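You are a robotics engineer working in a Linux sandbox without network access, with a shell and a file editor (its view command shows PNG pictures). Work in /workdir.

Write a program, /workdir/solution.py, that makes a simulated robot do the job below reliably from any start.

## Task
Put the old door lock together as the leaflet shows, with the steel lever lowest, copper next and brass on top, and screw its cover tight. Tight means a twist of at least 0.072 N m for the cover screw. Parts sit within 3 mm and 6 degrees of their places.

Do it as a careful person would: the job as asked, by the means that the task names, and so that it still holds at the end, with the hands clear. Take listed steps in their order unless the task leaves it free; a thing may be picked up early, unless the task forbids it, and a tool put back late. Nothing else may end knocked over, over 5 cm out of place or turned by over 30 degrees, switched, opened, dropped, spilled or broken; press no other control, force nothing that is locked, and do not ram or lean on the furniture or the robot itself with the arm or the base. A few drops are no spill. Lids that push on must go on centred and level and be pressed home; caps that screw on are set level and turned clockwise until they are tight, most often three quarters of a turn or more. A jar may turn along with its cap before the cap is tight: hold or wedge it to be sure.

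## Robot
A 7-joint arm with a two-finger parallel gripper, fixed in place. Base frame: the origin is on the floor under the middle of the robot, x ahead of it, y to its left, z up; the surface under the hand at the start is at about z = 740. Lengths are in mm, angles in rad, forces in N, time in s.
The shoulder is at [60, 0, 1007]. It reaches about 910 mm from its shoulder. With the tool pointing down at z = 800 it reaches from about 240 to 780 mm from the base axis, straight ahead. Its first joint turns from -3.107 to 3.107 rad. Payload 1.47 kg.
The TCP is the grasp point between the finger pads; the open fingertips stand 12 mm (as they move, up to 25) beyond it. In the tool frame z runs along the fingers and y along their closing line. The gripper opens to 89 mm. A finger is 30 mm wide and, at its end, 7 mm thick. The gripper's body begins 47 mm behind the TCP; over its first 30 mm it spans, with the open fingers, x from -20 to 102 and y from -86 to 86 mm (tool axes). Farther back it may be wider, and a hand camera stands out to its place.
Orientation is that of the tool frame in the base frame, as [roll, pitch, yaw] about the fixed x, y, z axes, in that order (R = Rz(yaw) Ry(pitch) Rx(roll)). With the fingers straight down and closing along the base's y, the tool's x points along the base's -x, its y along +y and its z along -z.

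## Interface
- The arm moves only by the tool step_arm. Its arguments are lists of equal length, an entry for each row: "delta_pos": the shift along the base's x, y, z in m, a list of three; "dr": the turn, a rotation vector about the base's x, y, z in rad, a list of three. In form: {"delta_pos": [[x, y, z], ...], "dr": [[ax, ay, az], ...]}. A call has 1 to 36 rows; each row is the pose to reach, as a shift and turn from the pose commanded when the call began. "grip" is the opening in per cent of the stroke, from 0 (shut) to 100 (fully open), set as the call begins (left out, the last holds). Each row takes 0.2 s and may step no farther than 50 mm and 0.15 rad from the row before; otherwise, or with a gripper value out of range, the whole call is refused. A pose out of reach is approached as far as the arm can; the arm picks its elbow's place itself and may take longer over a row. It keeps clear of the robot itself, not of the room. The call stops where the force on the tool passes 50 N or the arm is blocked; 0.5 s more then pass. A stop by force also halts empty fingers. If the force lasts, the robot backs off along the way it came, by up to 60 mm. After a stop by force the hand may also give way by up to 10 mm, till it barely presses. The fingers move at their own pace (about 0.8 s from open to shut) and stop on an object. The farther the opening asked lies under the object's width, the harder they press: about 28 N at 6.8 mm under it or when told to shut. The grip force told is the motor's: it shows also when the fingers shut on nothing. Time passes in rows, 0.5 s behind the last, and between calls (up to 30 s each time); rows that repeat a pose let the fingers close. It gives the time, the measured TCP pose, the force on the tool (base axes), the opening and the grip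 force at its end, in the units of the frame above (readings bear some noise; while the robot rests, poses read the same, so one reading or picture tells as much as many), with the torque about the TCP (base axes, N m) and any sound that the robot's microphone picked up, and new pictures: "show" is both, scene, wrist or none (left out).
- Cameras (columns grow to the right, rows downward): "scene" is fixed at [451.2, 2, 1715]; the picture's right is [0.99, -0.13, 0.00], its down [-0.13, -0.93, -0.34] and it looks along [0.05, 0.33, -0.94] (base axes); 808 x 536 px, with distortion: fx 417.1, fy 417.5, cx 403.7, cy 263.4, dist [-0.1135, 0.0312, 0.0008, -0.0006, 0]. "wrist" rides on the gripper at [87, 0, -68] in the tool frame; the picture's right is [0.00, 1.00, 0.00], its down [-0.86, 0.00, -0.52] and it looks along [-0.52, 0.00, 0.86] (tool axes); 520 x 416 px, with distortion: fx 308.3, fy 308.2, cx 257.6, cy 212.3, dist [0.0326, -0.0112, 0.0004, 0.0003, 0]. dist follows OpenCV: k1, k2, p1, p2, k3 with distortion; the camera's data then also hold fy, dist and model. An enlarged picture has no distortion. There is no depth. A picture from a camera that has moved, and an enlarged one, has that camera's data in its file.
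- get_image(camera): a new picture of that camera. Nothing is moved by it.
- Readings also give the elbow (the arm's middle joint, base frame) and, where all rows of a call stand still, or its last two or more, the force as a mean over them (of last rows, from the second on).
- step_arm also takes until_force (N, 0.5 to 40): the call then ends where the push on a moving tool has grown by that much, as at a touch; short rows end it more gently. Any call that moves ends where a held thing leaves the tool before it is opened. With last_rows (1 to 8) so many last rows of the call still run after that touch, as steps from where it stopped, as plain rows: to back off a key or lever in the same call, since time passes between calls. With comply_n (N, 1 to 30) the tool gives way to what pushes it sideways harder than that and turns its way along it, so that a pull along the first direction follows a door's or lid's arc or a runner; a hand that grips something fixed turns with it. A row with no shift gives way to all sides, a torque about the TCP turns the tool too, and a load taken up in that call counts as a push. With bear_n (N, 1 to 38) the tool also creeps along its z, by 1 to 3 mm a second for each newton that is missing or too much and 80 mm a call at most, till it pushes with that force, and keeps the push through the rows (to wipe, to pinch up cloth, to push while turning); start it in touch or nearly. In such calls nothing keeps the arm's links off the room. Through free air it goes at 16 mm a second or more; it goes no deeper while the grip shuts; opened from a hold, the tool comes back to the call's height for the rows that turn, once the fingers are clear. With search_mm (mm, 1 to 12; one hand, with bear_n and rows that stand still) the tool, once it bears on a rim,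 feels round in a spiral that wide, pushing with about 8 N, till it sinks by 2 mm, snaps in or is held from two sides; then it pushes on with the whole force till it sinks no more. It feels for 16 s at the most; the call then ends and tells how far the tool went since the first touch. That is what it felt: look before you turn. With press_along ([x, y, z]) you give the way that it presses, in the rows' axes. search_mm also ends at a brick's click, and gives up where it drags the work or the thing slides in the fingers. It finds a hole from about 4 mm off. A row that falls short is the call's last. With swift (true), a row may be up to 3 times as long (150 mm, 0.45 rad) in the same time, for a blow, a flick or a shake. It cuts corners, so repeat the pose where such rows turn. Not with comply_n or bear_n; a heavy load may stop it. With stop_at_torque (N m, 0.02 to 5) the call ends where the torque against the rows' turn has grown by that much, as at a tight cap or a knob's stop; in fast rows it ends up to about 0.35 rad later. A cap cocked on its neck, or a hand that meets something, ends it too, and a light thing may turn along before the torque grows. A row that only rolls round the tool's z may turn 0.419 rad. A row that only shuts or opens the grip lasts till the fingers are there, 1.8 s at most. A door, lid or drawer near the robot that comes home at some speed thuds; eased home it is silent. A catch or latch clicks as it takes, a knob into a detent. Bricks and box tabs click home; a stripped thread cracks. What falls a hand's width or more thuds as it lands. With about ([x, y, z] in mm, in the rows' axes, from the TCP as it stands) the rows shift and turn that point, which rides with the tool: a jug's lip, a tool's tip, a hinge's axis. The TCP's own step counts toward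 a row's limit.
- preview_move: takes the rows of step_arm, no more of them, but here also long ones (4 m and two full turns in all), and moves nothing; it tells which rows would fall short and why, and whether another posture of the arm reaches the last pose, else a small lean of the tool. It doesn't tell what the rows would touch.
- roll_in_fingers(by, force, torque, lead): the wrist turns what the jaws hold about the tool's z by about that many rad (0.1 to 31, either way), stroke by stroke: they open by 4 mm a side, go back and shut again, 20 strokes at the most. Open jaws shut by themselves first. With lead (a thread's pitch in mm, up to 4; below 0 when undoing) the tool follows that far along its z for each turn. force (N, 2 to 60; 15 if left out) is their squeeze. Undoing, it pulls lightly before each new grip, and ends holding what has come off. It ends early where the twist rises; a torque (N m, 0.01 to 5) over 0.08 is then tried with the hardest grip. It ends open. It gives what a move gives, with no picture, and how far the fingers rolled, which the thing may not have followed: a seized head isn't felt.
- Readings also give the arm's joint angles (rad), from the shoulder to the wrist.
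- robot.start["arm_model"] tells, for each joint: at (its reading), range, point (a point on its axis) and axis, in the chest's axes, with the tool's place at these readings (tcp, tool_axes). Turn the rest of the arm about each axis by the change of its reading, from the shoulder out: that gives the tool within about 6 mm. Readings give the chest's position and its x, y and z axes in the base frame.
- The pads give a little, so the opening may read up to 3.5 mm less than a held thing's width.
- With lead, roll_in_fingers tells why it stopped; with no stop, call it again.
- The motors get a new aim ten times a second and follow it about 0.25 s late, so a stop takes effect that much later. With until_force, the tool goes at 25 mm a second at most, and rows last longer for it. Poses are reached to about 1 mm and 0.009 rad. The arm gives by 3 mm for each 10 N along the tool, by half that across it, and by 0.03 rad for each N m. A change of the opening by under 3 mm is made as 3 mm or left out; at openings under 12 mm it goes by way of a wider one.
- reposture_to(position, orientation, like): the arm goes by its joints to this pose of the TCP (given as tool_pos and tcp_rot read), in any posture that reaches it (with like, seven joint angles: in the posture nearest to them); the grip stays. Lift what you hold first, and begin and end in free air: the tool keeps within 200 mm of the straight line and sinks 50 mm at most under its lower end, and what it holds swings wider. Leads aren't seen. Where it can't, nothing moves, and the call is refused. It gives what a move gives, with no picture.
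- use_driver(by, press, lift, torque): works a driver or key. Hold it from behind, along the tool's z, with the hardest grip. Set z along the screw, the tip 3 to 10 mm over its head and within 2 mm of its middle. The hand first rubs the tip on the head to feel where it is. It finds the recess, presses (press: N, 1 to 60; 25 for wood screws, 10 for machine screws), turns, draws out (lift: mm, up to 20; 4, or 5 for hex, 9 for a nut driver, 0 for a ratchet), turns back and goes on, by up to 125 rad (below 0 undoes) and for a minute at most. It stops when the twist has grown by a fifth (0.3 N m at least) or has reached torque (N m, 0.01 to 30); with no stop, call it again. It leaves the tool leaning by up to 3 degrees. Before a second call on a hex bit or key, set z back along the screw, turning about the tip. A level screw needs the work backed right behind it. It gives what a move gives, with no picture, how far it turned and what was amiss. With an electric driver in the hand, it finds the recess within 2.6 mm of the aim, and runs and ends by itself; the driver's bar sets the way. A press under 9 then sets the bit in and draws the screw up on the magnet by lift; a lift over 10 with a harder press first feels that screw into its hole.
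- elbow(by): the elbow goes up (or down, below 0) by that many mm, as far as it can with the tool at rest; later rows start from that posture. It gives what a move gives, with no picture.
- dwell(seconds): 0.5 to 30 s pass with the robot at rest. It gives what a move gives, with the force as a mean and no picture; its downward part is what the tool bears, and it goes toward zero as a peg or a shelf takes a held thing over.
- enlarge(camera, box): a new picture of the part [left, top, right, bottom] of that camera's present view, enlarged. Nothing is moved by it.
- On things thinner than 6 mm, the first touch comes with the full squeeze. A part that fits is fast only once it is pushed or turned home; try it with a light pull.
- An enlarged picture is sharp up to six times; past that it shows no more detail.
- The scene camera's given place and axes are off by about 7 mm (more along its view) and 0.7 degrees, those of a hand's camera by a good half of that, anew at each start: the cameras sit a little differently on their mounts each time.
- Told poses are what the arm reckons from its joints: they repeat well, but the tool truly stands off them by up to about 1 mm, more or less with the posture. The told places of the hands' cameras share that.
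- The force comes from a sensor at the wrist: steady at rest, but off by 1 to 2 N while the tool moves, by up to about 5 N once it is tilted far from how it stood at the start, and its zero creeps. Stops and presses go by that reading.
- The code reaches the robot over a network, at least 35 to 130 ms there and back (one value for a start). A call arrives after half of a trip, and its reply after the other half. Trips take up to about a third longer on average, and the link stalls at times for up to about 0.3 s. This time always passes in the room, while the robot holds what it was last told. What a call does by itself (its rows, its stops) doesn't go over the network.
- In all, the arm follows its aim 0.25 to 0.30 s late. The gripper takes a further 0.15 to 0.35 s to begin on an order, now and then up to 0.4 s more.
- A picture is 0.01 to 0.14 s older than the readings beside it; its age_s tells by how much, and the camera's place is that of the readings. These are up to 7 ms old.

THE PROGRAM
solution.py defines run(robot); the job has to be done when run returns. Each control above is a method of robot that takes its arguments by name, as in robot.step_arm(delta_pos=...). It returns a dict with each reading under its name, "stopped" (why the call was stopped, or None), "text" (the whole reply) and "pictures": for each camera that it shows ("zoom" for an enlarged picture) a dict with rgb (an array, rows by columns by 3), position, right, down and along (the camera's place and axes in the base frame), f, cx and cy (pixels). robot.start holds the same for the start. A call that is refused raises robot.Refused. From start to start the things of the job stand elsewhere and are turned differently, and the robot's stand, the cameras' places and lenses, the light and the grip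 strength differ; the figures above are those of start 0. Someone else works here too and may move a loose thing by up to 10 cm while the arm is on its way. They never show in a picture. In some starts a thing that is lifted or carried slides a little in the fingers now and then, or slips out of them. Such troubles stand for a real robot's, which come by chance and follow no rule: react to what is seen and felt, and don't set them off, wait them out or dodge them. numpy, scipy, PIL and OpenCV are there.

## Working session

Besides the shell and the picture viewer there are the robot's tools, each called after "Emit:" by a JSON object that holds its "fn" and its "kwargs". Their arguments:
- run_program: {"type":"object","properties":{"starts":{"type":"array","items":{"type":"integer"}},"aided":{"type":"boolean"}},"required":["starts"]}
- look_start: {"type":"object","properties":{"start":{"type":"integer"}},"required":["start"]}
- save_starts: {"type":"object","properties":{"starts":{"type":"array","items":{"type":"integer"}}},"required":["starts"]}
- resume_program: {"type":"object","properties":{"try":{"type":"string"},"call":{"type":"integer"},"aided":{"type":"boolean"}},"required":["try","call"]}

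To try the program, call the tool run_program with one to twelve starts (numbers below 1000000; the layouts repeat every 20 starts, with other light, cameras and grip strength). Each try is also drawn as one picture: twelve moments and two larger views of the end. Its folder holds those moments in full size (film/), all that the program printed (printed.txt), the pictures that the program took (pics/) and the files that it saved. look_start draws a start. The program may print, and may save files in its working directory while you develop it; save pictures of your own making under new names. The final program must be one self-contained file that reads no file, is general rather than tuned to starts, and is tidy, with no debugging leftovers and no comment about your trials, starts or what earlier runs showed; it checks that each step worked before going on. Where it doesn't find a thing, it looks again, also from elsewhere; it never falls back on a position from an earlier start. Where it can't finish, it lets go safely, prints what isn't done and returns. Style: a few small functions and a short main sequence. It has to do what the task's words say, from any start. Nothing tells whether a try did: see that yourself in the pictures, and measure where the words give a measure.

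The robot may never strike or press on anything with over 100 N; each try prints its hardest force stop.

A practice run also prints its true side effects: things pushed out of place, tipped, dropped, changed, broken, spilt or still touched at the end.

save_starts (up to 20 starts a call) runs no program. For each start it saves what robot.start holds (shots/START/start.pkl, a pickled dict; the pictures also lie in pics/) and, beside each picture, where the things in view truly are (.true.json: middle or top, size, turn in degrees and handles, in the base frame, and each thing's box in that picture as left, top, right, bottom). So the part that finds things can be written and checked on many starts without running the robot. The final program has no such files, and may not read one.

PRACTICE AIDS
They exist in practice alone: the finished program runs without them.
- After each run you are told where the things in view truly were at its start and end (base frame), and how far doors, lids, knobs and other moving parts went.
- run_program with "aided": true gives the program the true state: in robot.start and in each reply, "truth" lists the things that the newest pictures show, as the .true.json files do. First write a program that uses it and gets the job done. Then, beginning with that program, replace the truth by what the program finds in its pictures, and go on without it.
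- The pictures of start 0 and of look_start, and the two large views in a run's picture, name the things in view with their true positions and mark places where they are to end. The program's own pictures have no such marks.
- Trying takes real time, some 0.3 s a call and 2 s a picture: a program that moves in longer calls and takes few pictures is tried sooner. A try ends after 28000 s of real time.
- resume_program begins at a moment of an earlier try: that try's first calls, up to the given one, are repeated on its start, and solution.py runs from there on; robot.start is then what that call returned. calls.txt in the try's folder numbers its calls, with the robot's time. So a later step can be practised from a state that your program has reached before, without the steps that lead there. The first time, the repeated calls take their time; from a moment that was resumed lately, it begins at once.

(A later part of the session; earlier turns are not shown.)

View /workdir/pics/a.png

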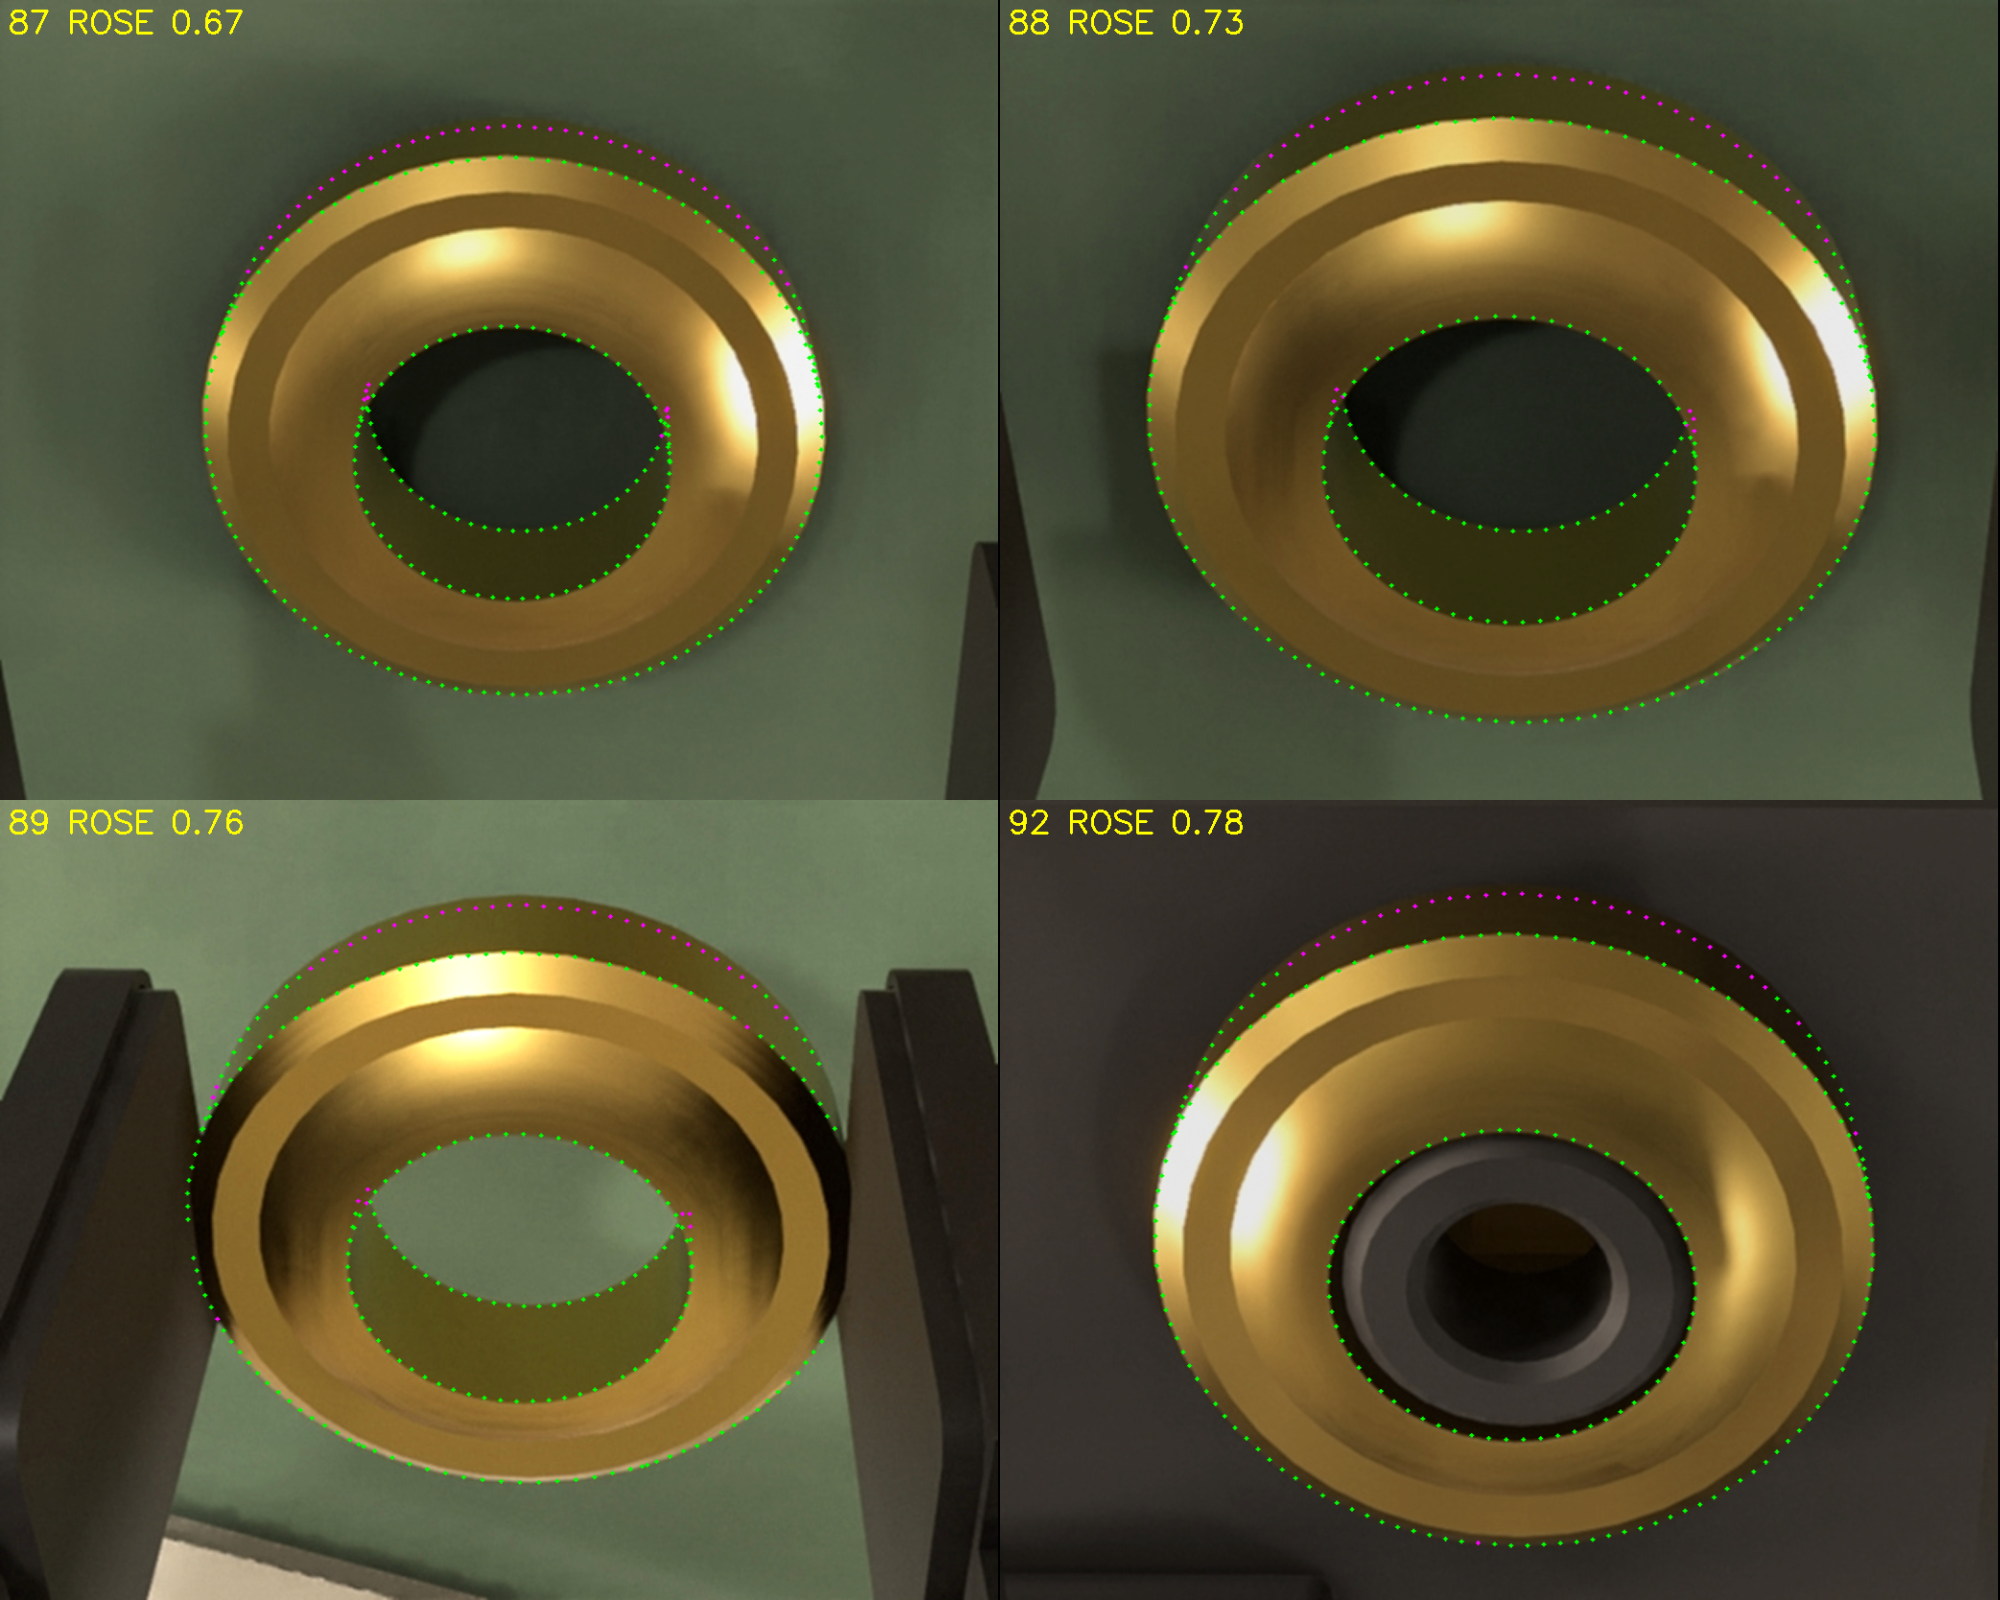

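```bash
cd /workdir; cat build.sh; wc -l src/*; cat src/a_shapes.py
```

```text
#!/bin/bash
cd /workdir/src; cat a_shapes.py b_vision.py c_arm.py d_job.py "$@" > ../solution.py; python3 -m py_compile ../solution.py && wc -l ../solution.py
  219 src/a_shapes.py
  126 src/b_vision.py
  138 src/c_arm.py
  312 src/d_job.py
   38 src/debug.py
   64 src/exp1.py
  897 total
"""Puts the old door lock together as its leaflet shows.

Every part is found by fitting a model of its edges to pictures of the wrist camera, measured again
in the fingers just over its place, let down until it touches, and checked by depth and by sight.
Lengths are in mm, angles in degrees, poses are 4 x 4 matrices in the base frame.
"""
from dataclasses import dataclass

import cv2
import numpy as np
from numpy.linalg import inv, norm
from scipy.optimize import least_squares
from scipy.spatial.transform import Rotation


# ---------------------------------------------------------------- poses and solids

def pose(x=0, y=0, z=0, *turn):
    """A shift, and a turn given as a rotation vector."""
    T = np.eye(4)
    T[:3, 3] = x, y, z
    if turn:
        T[:3, :3] = Rotation.from_rotvec(turn, degrees=True).as_matrix()
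    return T


def spin(angle):
    return pose(0, 0, 0, 0, 0, angle)


def raised(T, height):
    return pose(0, 0, height) @ T


def turn_of(T):
    return Rotation.from_matrix(T[:3, :3]).as_rotvec(degrees=True)


def apply(T, points):
    return np.asarray(points, float) @ T[:3, :3].T + T[:3, 3]


def unit(v):
    return v / np.maximum(norm(v, axis=-1, keepdims=True), 1e-9)


def bearing(v):
    return np.degrees(np.arctan2(v[1], v[0]))


def wrap(angle, period=360):
    return (angle + period / 2) % period - period / 2


def rect(x0, x1, y0, y1):
    return np.array([(x0, y0), (x1, y0), (x1, y1), (x0, y1)], float)


def oval(x, y, width, height=None):
    a = np.linspace(0, 2 * np.pi, 32, endpoint=False)
    return np.c_[x + np.cos(a) * width / 2, y + np.sin(a) * (height or width) / 2]


def loft(*levels):
    """A body through (outline, z) levels; outlines run anticlockwise."""
    return np.array([np.c_[outline, np.full(len(outline), z)] for outline, z in levels], float)


def prism(outline, z0, z1):
    return loft((outline, z0), (outline, z1))


def box(x0, x1, y0, y1, z0, z1):
    return prism(rect(x0, x1, y0, y1), z0, z1)


def lathe(x, y, *profile):
    """A round body through (diameter, z) levels."""
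    return loft(*[(oval(x, y, diameter), z) for diameter, z in profile])


def rod(x, y, diameter, z0, z1):
    return lathe(x, y, (diameter, z0), (diameter, z1))


def upright(body):
    return body[..., [0, 2, 1]] * [1, -1, 1]


def edges(body, sign):
    """Each edge of a body as its two ends and the normals of its two faces."""
    after = np.roll(body, -1, 1)
    sides = sign * unit(np.cross(after[:-1] - body[1:], after[1:] - body[:-1]))
    cap = np.broadcast_to(unit(np.cross(body[0], after[0]).sum(0)), body[:1].shape)
    faces = np.concatenate([-cap, sides, cap])
    rings = np.stack([body, after, faces[:-1], faces[1:]], 2)
    ribs = np.stack([body[:-1], body[1:], np.roll(sides, 1, 1), sides], 2)
    return np.concatenate([rings.reshape(-1, 4, 3), ribs.reshape(-1, 4, 3)])


class Shape:
    """Points along the edges of some bodies, and a grid of cells that tells what they hide."""
    CELL = 0.5

    def __init__(self, solids, holes=()):
        bodies = [(body, 1) for body in solids] + [(body, -1) for body in holes]
        found = np.concatenate([edges(*body) for body in bodies])
        counts = np.ceil(norm(found[:, 1] - found[:, 0], axis=1) / 1.5 + 1e-6).astype(int)
        shares = np.concatenate([(np.arange(n) + 0.5) / n for n in counts])[:, None]
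        found = np.repeat(found, counts, 0)
        self.points = found[:, 0] + shares * (found[:, 1] - found[:, 0])
        self.steps = (found[:, 1] - found[:, 0]) / np.repeat(counts, counts)[:, None]
        self.normals = found[:, 2:]
        self.low, self.high = self.points.min(0) - 1, self.points.max(0) + 1
        self.middle, self.radius = (self.low + self.high) / 2, norm(self.high - self.low) / 2
        self.cells = np.zeros(np.ceil((self.high - self.low) / self.CELL).astype(int) + 1, np.uint8)
        for body, sign in bodies:
            self.fill((body - self.low) / self.CELL, int(sign > 0))

    def fill(self, body, value):
        axis = np.ptp(body[0], axis=0).argmin()
        body = body[np.argsort(body[:, 0, axis])]
        levels, layers = body[:, 0, axis], np.moveaxis(self.cells, axis, 0)
        for k in range(int(levels[0] + 0.99), int(levels[-1] + 1.01)):
            place = np.interp(k, levels, np.arange(len(levels)))
            i = min(int(place), len(levels) - 2)
            outline = np.delete(body[i] + (place - i) * (body[i + 1] - body[i]), axis, 1)
            corners = np.rint(outline[:, ::-1] * 16).astype(np.int32)
            layers[k] = cv2.fillPoly(layers[k].copy(), [corners], value, shift=4)

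    def at(self, T):
        return apply(T, self.points[::2])

    def holds(self, points):
        i = np.clip(np.rint((points - self.low) / self.CELL).astype(int), 0, np.array(self.cells.shape) - 1)
        return self.cells[i[..., 0], i[..., 1], i[..., 2]] > 0

    def hides(self, points, eye):
        rays = eye - points + 1e-6
        a, b = (self.low - points) / rays, (self.high - points) / rays
        first = np.maximum(np.minimum(a, b).max(1), 1 / norm(rays, axis=1))
        last = np.minimum(np.maximum(a, b).min(1), 1)
        hit = last > first
        shares = np.linspace(first[hit], last[hit], 30)[..., None]
        hit[hit] = self.holds(points[hit] + shares * rays[hit]).any(0)
        return hit

    def outline(self, T, eye, others=()):
        """The edge points that show from the eye, past the (shape, pose) pairs in others."""
        own_eye = apply(inv(T), eye)
        front = np.einsum('nkc,nc->nk', self.normals, own_eye - self.points) > 0
        sharp = (self.normals[:, 0] * self.normals[:, 1]).sum(1) < 0.8
        i = np.flatnonzero((front[:, 0] != front[:, 1]) | (sharp & front[:, 0]))
        points = self.points[i] + 0.7 * unit((self.normals[i] * front[i, :, None]).sum(1))
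        hidden = self.hides(points, own_eye)
        for shape, place in others:
            hidden |= shape.hides(apply(inv(place) @ T, points), apply(inv(place), eye))
        return i[~hidden]


# ---------------------------------------------------------------- the lock

FLOOR = 21  # the case's frame has its origin on its floor, this far over the bench
DOWELS = (-60, 49), (64, -47)
SCREW_AT, PIVOT_AT, HUB_AT, KEY_AT = (-36, 9), (30, -16), (32, 30), (4, -42)


def case_shape():
    wall = [(-75, -58), (75, -58), (75, 58), (-75, 58), (-75, 39.8), (-71, 39.8), (-71, 54), (71, 54),
            (71, -54), (-71, -54), (-71, -29.9), (-75, -29.9)]
    jig = [box(-95, 95, -78, 78, -FLOOR, -4), box(-30, 30, 58, 72, -4, 6.5), box(-30, 30, -72, -58, -4, 6.5)]
    shell = [box(-75, 75, -58, 58, -4, 0), prism(wall, 0, 16), box(-75, -71, -2.1, 20.1, 0, 16)]
    face = [box(-78, -75, a, b, -4, 16) for a, b in ((-70, -29.9), (-2.1, 20.1), (39.8, 70))]
    fittings = [rod(*SCREW_AT, 11, 0, 16), lathe(*PIVOT_AT, (6, 0), (6, 13), (3.6, 16)),
                rod(*HUB_AT, 27.2, 0, 3.2), rod(*KEY_AT, 12, 0, 2.6), box(0, 3, 22, 38, 0, 6.7),
                rod(23.5, 13.5, 4, 0, 11), rod(40.5, 13.5, 4, 0, 11),
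                box(-18, -14, 21.3, 26.3, 0, 10), box(-18, -14, 33.7, 38.7, 0, 10)]
    for dowel in DOWELS:
        fittings += [rod(*dowel, 9, 0, 16), lathe(*dowel, (4.4, 16), (4.4, 20), (2.2, 22.2))]
    holes = [rod(*SCREW_AT, 5, 4, 16), rod(*HUB_AT, 22.8, 0, 3.2), rod(*KEY_AT, 7.2, 0, 2.6)]
    return Shape(jig + shell + face + fittings, holes)


def lever_shape(belly, gate):
    outline = [(-70, -12), (-42, -12), (-32, -belly), (-18, -belly), (-8, -12), (5, -10), (10, -4), (10, 4),
               (5, 10), (-8, 12), (-70, 12)]
    window = [(-61.8, -4.35), (-40.1, -4.35), (-40.1, 4.35), (-48, 4.35), (-48, gate), (-53.7, gate),
              (-53.7, 4.35), (-61.8, 4.35)]
    return Shape([prism(outline, 0, 3)], [prism(window, 0, 3), rod(0, 0, 6.8, 0, 3)])


def cover_shape():
    a = np.linspace(-2.5, 2.5, 15)
    keyhole = np.r_[np.c_[np.cos(a), np.sin(a)] * 3.4 + KEY_AT, [(-9.3, -40.05), (-9.3, -43.95)]]
    solids = [box(-75, 75, -58, 58, 0, 3.2), box(-18, 17.3, -8, -1, 3.2, 15),
              lathe(*HUB_AT, (22, 3.2), (22, 13), (20, 15))]
    holes = [rod(*HUB_AT, 12, 0, 15), rod(*SCREW_AT, 5.6, 0, 3.2), prism(keyhole, 0, 3.5)]
    return Shape(solids, holes + [rod(*dowel, 5.2, 0, 3.2) for dowel in DOWELS])


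CASE, COVER = case_shape(), cover_shape()
HUB = Shape([rod(0, 0, 22, 0, 15.3), rod(0, 0, 15.6, 15.3, 18.8), box(-3, 3, -19.5, 19.5, 5.8, 13.8)],
            [box(-4.2, 4.2, -4.2, 4.2, 0, 18.8)])
DEAD_BOLT = Shape([box(-65.5, -31.6, -12.8, 12.8, 0, 13.5), box(-31.6, 65.5, -10, 10, 0, 3),
                   lathe(-0.6, 0, (5, 3), (5, 13), (3, 15))], [box(44.5, 56.4, -3.5, 3.5, 0, 3)])
LATCH = Shape([loft((rect(-42, -6.4, -9.05, 9.05), 0), (rect(-31.4, -6.4, -9.05, 9.05), 13.5)),
               box(-6.4, 36.5, -3, 3, 0, 7), box(36.5, 42, -11, 11, 0, 12)])
SCREW = Shape([rod(0, 0, 5, 0, 15.5), lathe(0, 0, (8.6, 15.5), (8.6, 18.7), (6.6, 20))])
ROSE = Shape([lathe(0, 0, (46, 0), (46, 6), (42, 8), (30, 9.5))], [rod(0, 0, 23.1, 0, 9.5)])
KEY = Shape([rod(0, 0, 6, 0, 45), rod(0, 0, 8, 23, 25.5), upright(prism(oval(0, 55, 28, 22), -2, 2))],
            [upright(prism(oval(0, 55, 17, 11), -2, 2))])
KNOB = Shape([box(-4, 4, -4, 4, 0, 27.5), rod(0, 0, 17.8, 27.5, 44),
              lathe(0, 0, (20, 44), (33, 46), (45, 52), (50.4, 58), (50.4, 60), (45.5, 66), (38.5, 71), (20, 74))])
DRIVER = Shape([lathe(0, 0, (1.8, 0), (5.2, 2), (6, 3.8), (6, 100))[..., [2, 0, 1]],
                lathe(0, 0, (12, 100), (20, 101.7), (24.3, 104.5), (26.3, 109.5), (24.4, 119), (25, 126), (30.3, 141),
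                      (32.2, 153), (33, 195), (27, 200), (14, 203.5))[..., [2, 0, 1]]])
RACK = Shape([box(-100, 100, -25, 25, 0, 24)])
FINGER = Shape([box(-15.5, 15.5, -0.3, 7.5, 0, 41), loft((rect(-7, 7, 0, 14), 7), (rect(-8, 8, 0, 15), 35)),
                loft((rect(-16, 16, -1, 14), 41), (rect(-18, 18, -1, 45), 75))])
```

```bash
cd /workdir; cat src/b_vision.py; cat src/c_arm.py
```

```text
# ---------------------------------------------------------------- seeing

class Picture:
    def __init__(self, data, mount):
        self.rgb, self.f = data['rgb'], data['f']
        self.lens = np.array([[self.f, 0, data['cx']], [0, data.get('fy', self.f), data['cy']], [0, 0, 1]])
        if 'dist' in data:
            self.rgb = cv2.undistort(self.rgb, self.lens, np.array(data['dist']))
        axes = Rotation.from_matrix(np.c_[data['right'], data['down'], data['along']])
        self.camera = pose(*data['position'], *axes.as_rotvec(degrees=True)) @ mount
        soft = cv2.GaussianBlur(self.rgb.astype(np.float32), (0, 0), 1.0)
        self.slopes = [cv2.Sobel(soft, -1, 1, 0) / 8, cv2.Sobel(soft, -1, 0, 1) / 8]
        self.grain = 4 * np.median(norm(self.slopes[0], axis=2)) + 0.3

    def project(self, points):
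        """Pixels of points given in the camera's frame."""
        return (points / np.maximum(points[..., 2:], 1) @ self.lens.T)[..., :2]

    def outline(self, shape, T, others):
        i = shape.outline(T, self.camera[:3, 3], others)
        pixels = self.project(apply(inv(self.camera) @ T, shape.points[i]))
        return i[((pixels > 3) & (pixels < np.array(self.rgb.shape[1::-1]) - 4)).all(1)]

    def directions(self, blur):
        """How clearly an edge runs through each pixel, for each of twelve directions."""
        gx, gy = self.slopes
        strength = (gx * gx + gy * gy).sum(2) + self.grain ** 2
        cos, sin = (cv2.GaussianBlur(c.sum(2) / strength, (0, 0), blur) for c in (gy * gy - gx * gx, -2 * gx * gy))
        return [np.float32(cos * np.cos(a) + sin * np.sin(a)) for a in np.arange(12) * np.pi / 6]


def nearest_edges(picture, shape, i, C, reach):
    """For points i of a shape at C in the camera's frame: the nearest edge's pixel, normal and clearness."""
    points = apply(C, shape.points[i])
    pixels, scale = picture.project(points), picture.f / points[:, 2]
    steps = picture.project(apply(C, shape.points[i] + shape.steps[i])) - pixels
    along = unit(steps)
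    across = along[:, ::-1] * [1, -1]
    spread = np.maximum(reach * scale, 1.0)
    half = int(2.5 * np.median(spread)) + 2
    offsets = np.arange(-half, half + 1)
    lines = np.float32(pixels[:, None] + offsets[:, None] * across[:, None])
    gx, gy = (cv2.remap(slope, lines, None, cv2.INTER_LINEAR) for slope in picture.slopes)
    steep, skew = (norm(gx * d[:, None, :1] + gy * d[:, None, 1:], axis=2) for d in (across, along))
    a, b, c = steep[:, :-2], steep[:, 1:-1], steep[:, 2:]
    offsets = offsets[1:-1] + np.clip((c - a) / np.maximum(2 * (2 * b - a - c), 1e-6), -0.5, 0.5)
    clear = np.maximum(b - 1.5 * skew[:, 1:-1], 0) ** 2
    clear = (b >= a) * (b > c) * clear / (clear + picture.grain ** 2) * np.exp(-0.5 * (offsets / spread[:, None]) ** 2)
    best = np.arange(len(i)), clear.argmax(1)
    return pixels + offsets[best][:, None] * across, across / scale[:, None], clear[best], norm(steps, axis=1) / scale


def adjust(shape, views, place, x, sigma, reach):
    """Refines x, expected within sigma of zero, till the shape at place(x, picture) lies on the views' edges.

    Views are (picture, edge points) pairs. Returns x and the share of the outline that the pictures bear out.
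    """
    for reach in np.geomspace(reach, 0.25, 8):
        normal, pull = np.diag(sigma ** -2.0), -x / sigma ** 2
        borne = whole = 1e-6
        for picture, i in views:
            edge, across, clear, length = nearest_edges(picture, shape, i, place(x, picture), reach)
            misses = np.array([((picture.project(apply(place(x + d, picture), shape.points[i])) - edge) * across).sum(1)
                               for d in np.eye(len(x) + 1, len(x), -1) * 0.01])
            slopes = (misses[1:] - misses[0]) / 0.01
            weighted = slopes * clear * length / (10 * reach ** 2)
            normal, pull = normal + weighted @ slopes.T, pull - weighted @ misses[0]
            borne, whole = borne + clear @ length, whole + length.sum()
        x = x + np.linalg.solve(normal, pull)
    return x, borne / whole if whole > 15 else 0.0


def guesses(picture, shape, frame, T, sigma, others, count):
    """Tries the two freest shifts and the freest turn of a frame that carries the shape at T.

    Returns the offsets at which the outline meets most edges, with their scores, and the step between tries.
    """
    shifts, turn = np.argsort(sigma[:3])[1:], 3 + np.argmax(sigma[3:])
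    to_camera, carried = inv(picture.camera) @ frame, inv(frame) @ T
    scale = picture.f / apply(to_camera @ carried, shape.middle)[2]
    step = np.clip(sigma[:3].max() / 12, 0.4, 0.4 * np.sqrt(shape.radius))
    grids = [np.arange(-n, n + 1) * step for n in np.int32(2.5 * sigma[shifts] / step)]
    sweep = min(180, 2.5 * sigma[turn])
    angles = np.linspace(-sweep, sweep, 2 * int(np.radians(sweep) * shape.radius / (2 * step)) + 3)
    directions, axes = picture.directions(0.6 * step * scale), to_camera[:3, shifts]
    unlikely = np.add.outer((grids[1] / sigma[shifts[1]]) ** 2, (grids[0] / sigma[shifts[0]]) ** 2)
    tries = []
    for angle in angles:
        x = np.eye(6)[turn] * angle
        C = to_camera @ pose(*x) @ carried
        i = shape.outline(picture.camera @ C, picture.camera[:3, 3], others)
        points = apply(C, shape.points[i])
        steps = picture.project(apply(C, shape.points[i] + shape.steps[i])) - picture.project(points)
        lengths = np.cumsum(np.r_[1e-9, norm(steps, axis=1)])
        score = np.zeros(unlikely.shape, np.float32)
        for k in np.searchsorted(lengths, np.linspace(0, lengths[-1], 92)[1:-1])[:90 * len(i)] - 1:
            H = picture.lens @ np.c_[axes * step, points[k] + axes @ [grids[0][0], grids[1][0]]]
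            direction = directions[round(bearing(steps[k]) / 15) % 12]
            score += cv2.warpPerspective(direction, H, score.shape[::-1], flags=cv2.WARP_INVERSE_MAP)
        score = score / 90 - 0.005 * (unlikely + (angle / sigma[turn]) ** 2)
        peaks = np.argwhere(score == cv2.dilate(score, np.ones((7, 7))))
        for row, column in peaks[np.argsort(-score[tuple(peaks.T)])[:count]]:
            x[shifts] = grids[0][column], grids[1][row]
            tries.append((score[row, column], x.copy()))
    best, ends = [], np.array([shape.low, shape.high])
    for score, x in sorted(tries, key=lambda t: -t[0]):
        if len(best) < count and all(norm(apply(pose(*x) @ carried, ends) - apply(pose(*y) @ carried, ends)) > 4 * step
                                     for _, y in best):
            best.append((score, x))
    return best, step


def locate(pictures, shape, T, sigma, others=(), frame=None):
    """Where a shape expected at T is, and how well it fits; sigma is the doubt along and about a frame's axes."""
    frame = T @ pose(*shape.middle) if frame is None else frame
    sigma, carried = np.maximum(sigma, 1e-3), inv(frame) @ T
    starts, step = guesses(pictures[0], shape, frame, T, sigma, others, 3)
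    fits = [(T, 0.0)]
    for _, x in starts:
        views = [(p, p.outline(shape, frame @ pose(*x) @ carried, others)) for p in pictures]
        x, fit = adjust(shape, [view for view in views if len(view[1])],
                        lambda x, picture: inv(picture.camera) @ frame @ pose(*x) @ carried, x, sigma, 1.2 * step)
        fits.append((frame @ pose(*x) @ carried, fit - 0.003 * ((x / sigma) ** 2).sum()))
    return max(fits, key=lambda found: found[1])


# ---------------------------------------------------------------- the hand

DOWN = pose(0, 0, 0, 180, 0, 0)
UP = np.array([0.0, 0.0, 1.0])
STROKE = 89.0


class Trouble(Exception):
    """A step did not work."""


def hand_pose(point, heading, lean=(0, 0, 0)):
    """The tool pointing down with its camera toward heading, then leant by a level rotation vector."""
    return pose(*point, *lean) @ spin(heading) @ DOWN


def lean_of(T):
    axis = np.cross([0, 0, -1], T[:3, 2])
    return unit(axis) * np.degrees(np.arctan2(norm(axis), -T[2, 2]))


def heading_of(T):
    return bearing((pose(0, 0, 0, *-lean_of(T)) @ T)[:3, 0])


def wrist_roll(T):
    """The camera's side, counted from the side away from the robot; the wrist cannot pass 180."""
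    return wrap(heading_of(T) - bearing(T[:3, 3]))


def path(start, goal, pace):
    """Poses pace mm apart on a straight line, with the wrist turning the way that its joint allows."""
    shift, lean = (goal - start)[:3, 3], lean_of(goal) - lean_of(start)
    roll = wrist_roll(goal) - wrist_roll(start) + wrap(bearing(goal[:3, 3]) - bearing(start[:3, 3]))
    count = int(max(norm(shift) / pace, (abs(roll) + norm(lean)) / 8)) + 1
    return [hand_pose(start[:3, 3] + share * shift, heading_of(start) + share * roll, lean_of(start) + share * lean)
            for share in np.linspace(0, 1, count + 1)[1:]]


def fingertips(width):
    """How far the fingertips stand beyond the TCP; they swing on 60 mm links."""
    return np.sqrt(60 ** 2 - (width / 2 - 7) ** 2) - 35.1


def hand_boxes(width):
    """The room that fingers, links, body and camera take, as pairs of corners in the tool's frame."""
    gap, tip = width / 2, fingertips(width)
    right = np.array([[(-15, gap, tip - 41), (15, gap + 7, tip - 2)], [(-6, gap, tip - 41), (6, gap + 13, tip - 7)],
                      [(-20, 0, -200), (20, max(65, gap + 42), tip - 45)], [(-45, 0, -200), (102, 25, -47)]])
    return np.sort(np.concatenate([right, right * [1, -1, 1]]), axis=1)


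def clash(T, boxes, points, margin):
    """How many of the points lie in or near boxes carried at T."""
    points = apply(inv(T), points)
    return sum(((points > low - margin) & (points < high + margin)).all(1).sum() for low, high in boxes)


class Hand:
    def __init__(self, robot):
        self.robot, self.mount = robot, np.eye(4)
        self.read(robot.start)
        start = Picture(robot.start['pictures']['wrist'], self.mount)
        self.told_camera, self.lens = inv(self.pose) @ start.camera, start.lens
        self.size = np.array(start.rgb.shape[1::-1])
        self.shoulder = np.add(robot.start['chest position'], robot.start['arm_model']['point'][1])

    def read(self, reply):
        self.reply, self.width = reply, reply['width']
        self.pose = pose(*reply['tool_pos'], *Rotation.from_euler('xyz', reply['tcp_rot']).as_rotvec(degrees=True))
        return not reply['stopped']

    def reaches(self, T):
        wrist = apply(inv(T), self.shoulder) + [0, 0, 247]
        return np.hypot(norm(wrist[:2]) - 76, wrist[2]) < 638 and abs(wrist_roll(T)) < 160

    def follow(self, poses, **options):
        """Runs through poses as seen from the measured one; tells whether nothing stopped the hand."""
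        origin = self.pose
        for k in range(0, len(poses), 20):
            rows = poses[k:k + 20]
            shifts = [((T - origin)[:3, 3] / 1000).tolist() for T in rows]
            turns = [np.radians(turn_of(T @ inv(origin))).tolist() for T in rows]
            if not self.read(self.robot.step_arm(delta_pos=shifts, dr=turns, **options)):
                return False
            origin = rows[-1]
        return True

    def move(self, goal, pace=40.0, rest=0, **options):
        return self.follow(path(self.pose, goal, pace) + [goal] * rest, **options)

    def go(self, goal, **options):
        if not self.move(goal, rest=2, **options):
            raise Trouble('the arm was stopped: ' + self.reply['stopped'])

    def settle(self, goal, within=0.2):
        """Goes to a pose and corrects what the readings show to be left over."""
        for _ in range(5):
            self.go(goal, pace=10)
            left = inv(goal) @ self.pose
            if norm(left[:2, 3]) < within and abs(left[2, 3]) < 2 * within and norm(turn_of(left)) < within:
                break

    def lower(self, goal, up, force=4.0):
        """Comes down the line through goal, in legs that each steer back to it, till it touches; returns the way left."""
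        for height in np.linspace((self.pose - goal)[:3, 3] @ up, 0, int(norm((self.pose - goal)[:3, 3]) / 9) + 2)[1:]:
            if not self.move(pose(*height * up) @ goal, pace=2, until_force=force):
                break
        return (self.pose - goal)[:3, 3] @ up

    def grip(self, width):
        self.follow([self.pose] * 6, grip=float(np.clip(width / STROKE * 100, 0, 100)))

    def fingers(self):
        return [(FINGER, self.pose @ spin(side) @ pose(0, self.width / 2, fingertips(self.width), 0, 180, 0))
                for side in (0, 180)]

    def look(self, points=None, margin=0.0):
        """A picture that frames the points with margin mm about them, or the camera's whole view."""
        low, high = np.zeros(2), self.size
        if points is not None:
            seen = apply(inv(self.pose @ self.told_camera @ self.mount), points)
            depth = np.maximum(seen[:, 2:], 20)
            pixels = np.clip((seen / depth @ self.lens.T)[:, :2], 0, self.size)
            span = np.ptp(pixels, axis=0) + 2 * margin * self.lens[0, 0] / depth.mean()
            half = self.size * np.clip((span / self.size).max(), 1 / 6, 1) / 2
            middle = np.clip((pixels.min(0) + pixels.max(0)) / 2, half, self.size - half)
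            low, high = middle - half, middle + half
        reply = self.robot.enlarge(camera='wrist', box=[int(v) for v in (*low, *high)])
        return Picture(reply['pictures']['zoom'], self.mount)

    def viewpoint(self, target, distance):
        """The pose that has the camera straight over the target, with the fingers out of the way."""
        T = hand_pose((0, 0, 0), bearing(target)) @ pose(0, 0, 0, 0, 24, 0)
        T[:3, 3] = target + distance * UP - T[:3, :3] @ self.told_camera[:3, 3]
        return T
```

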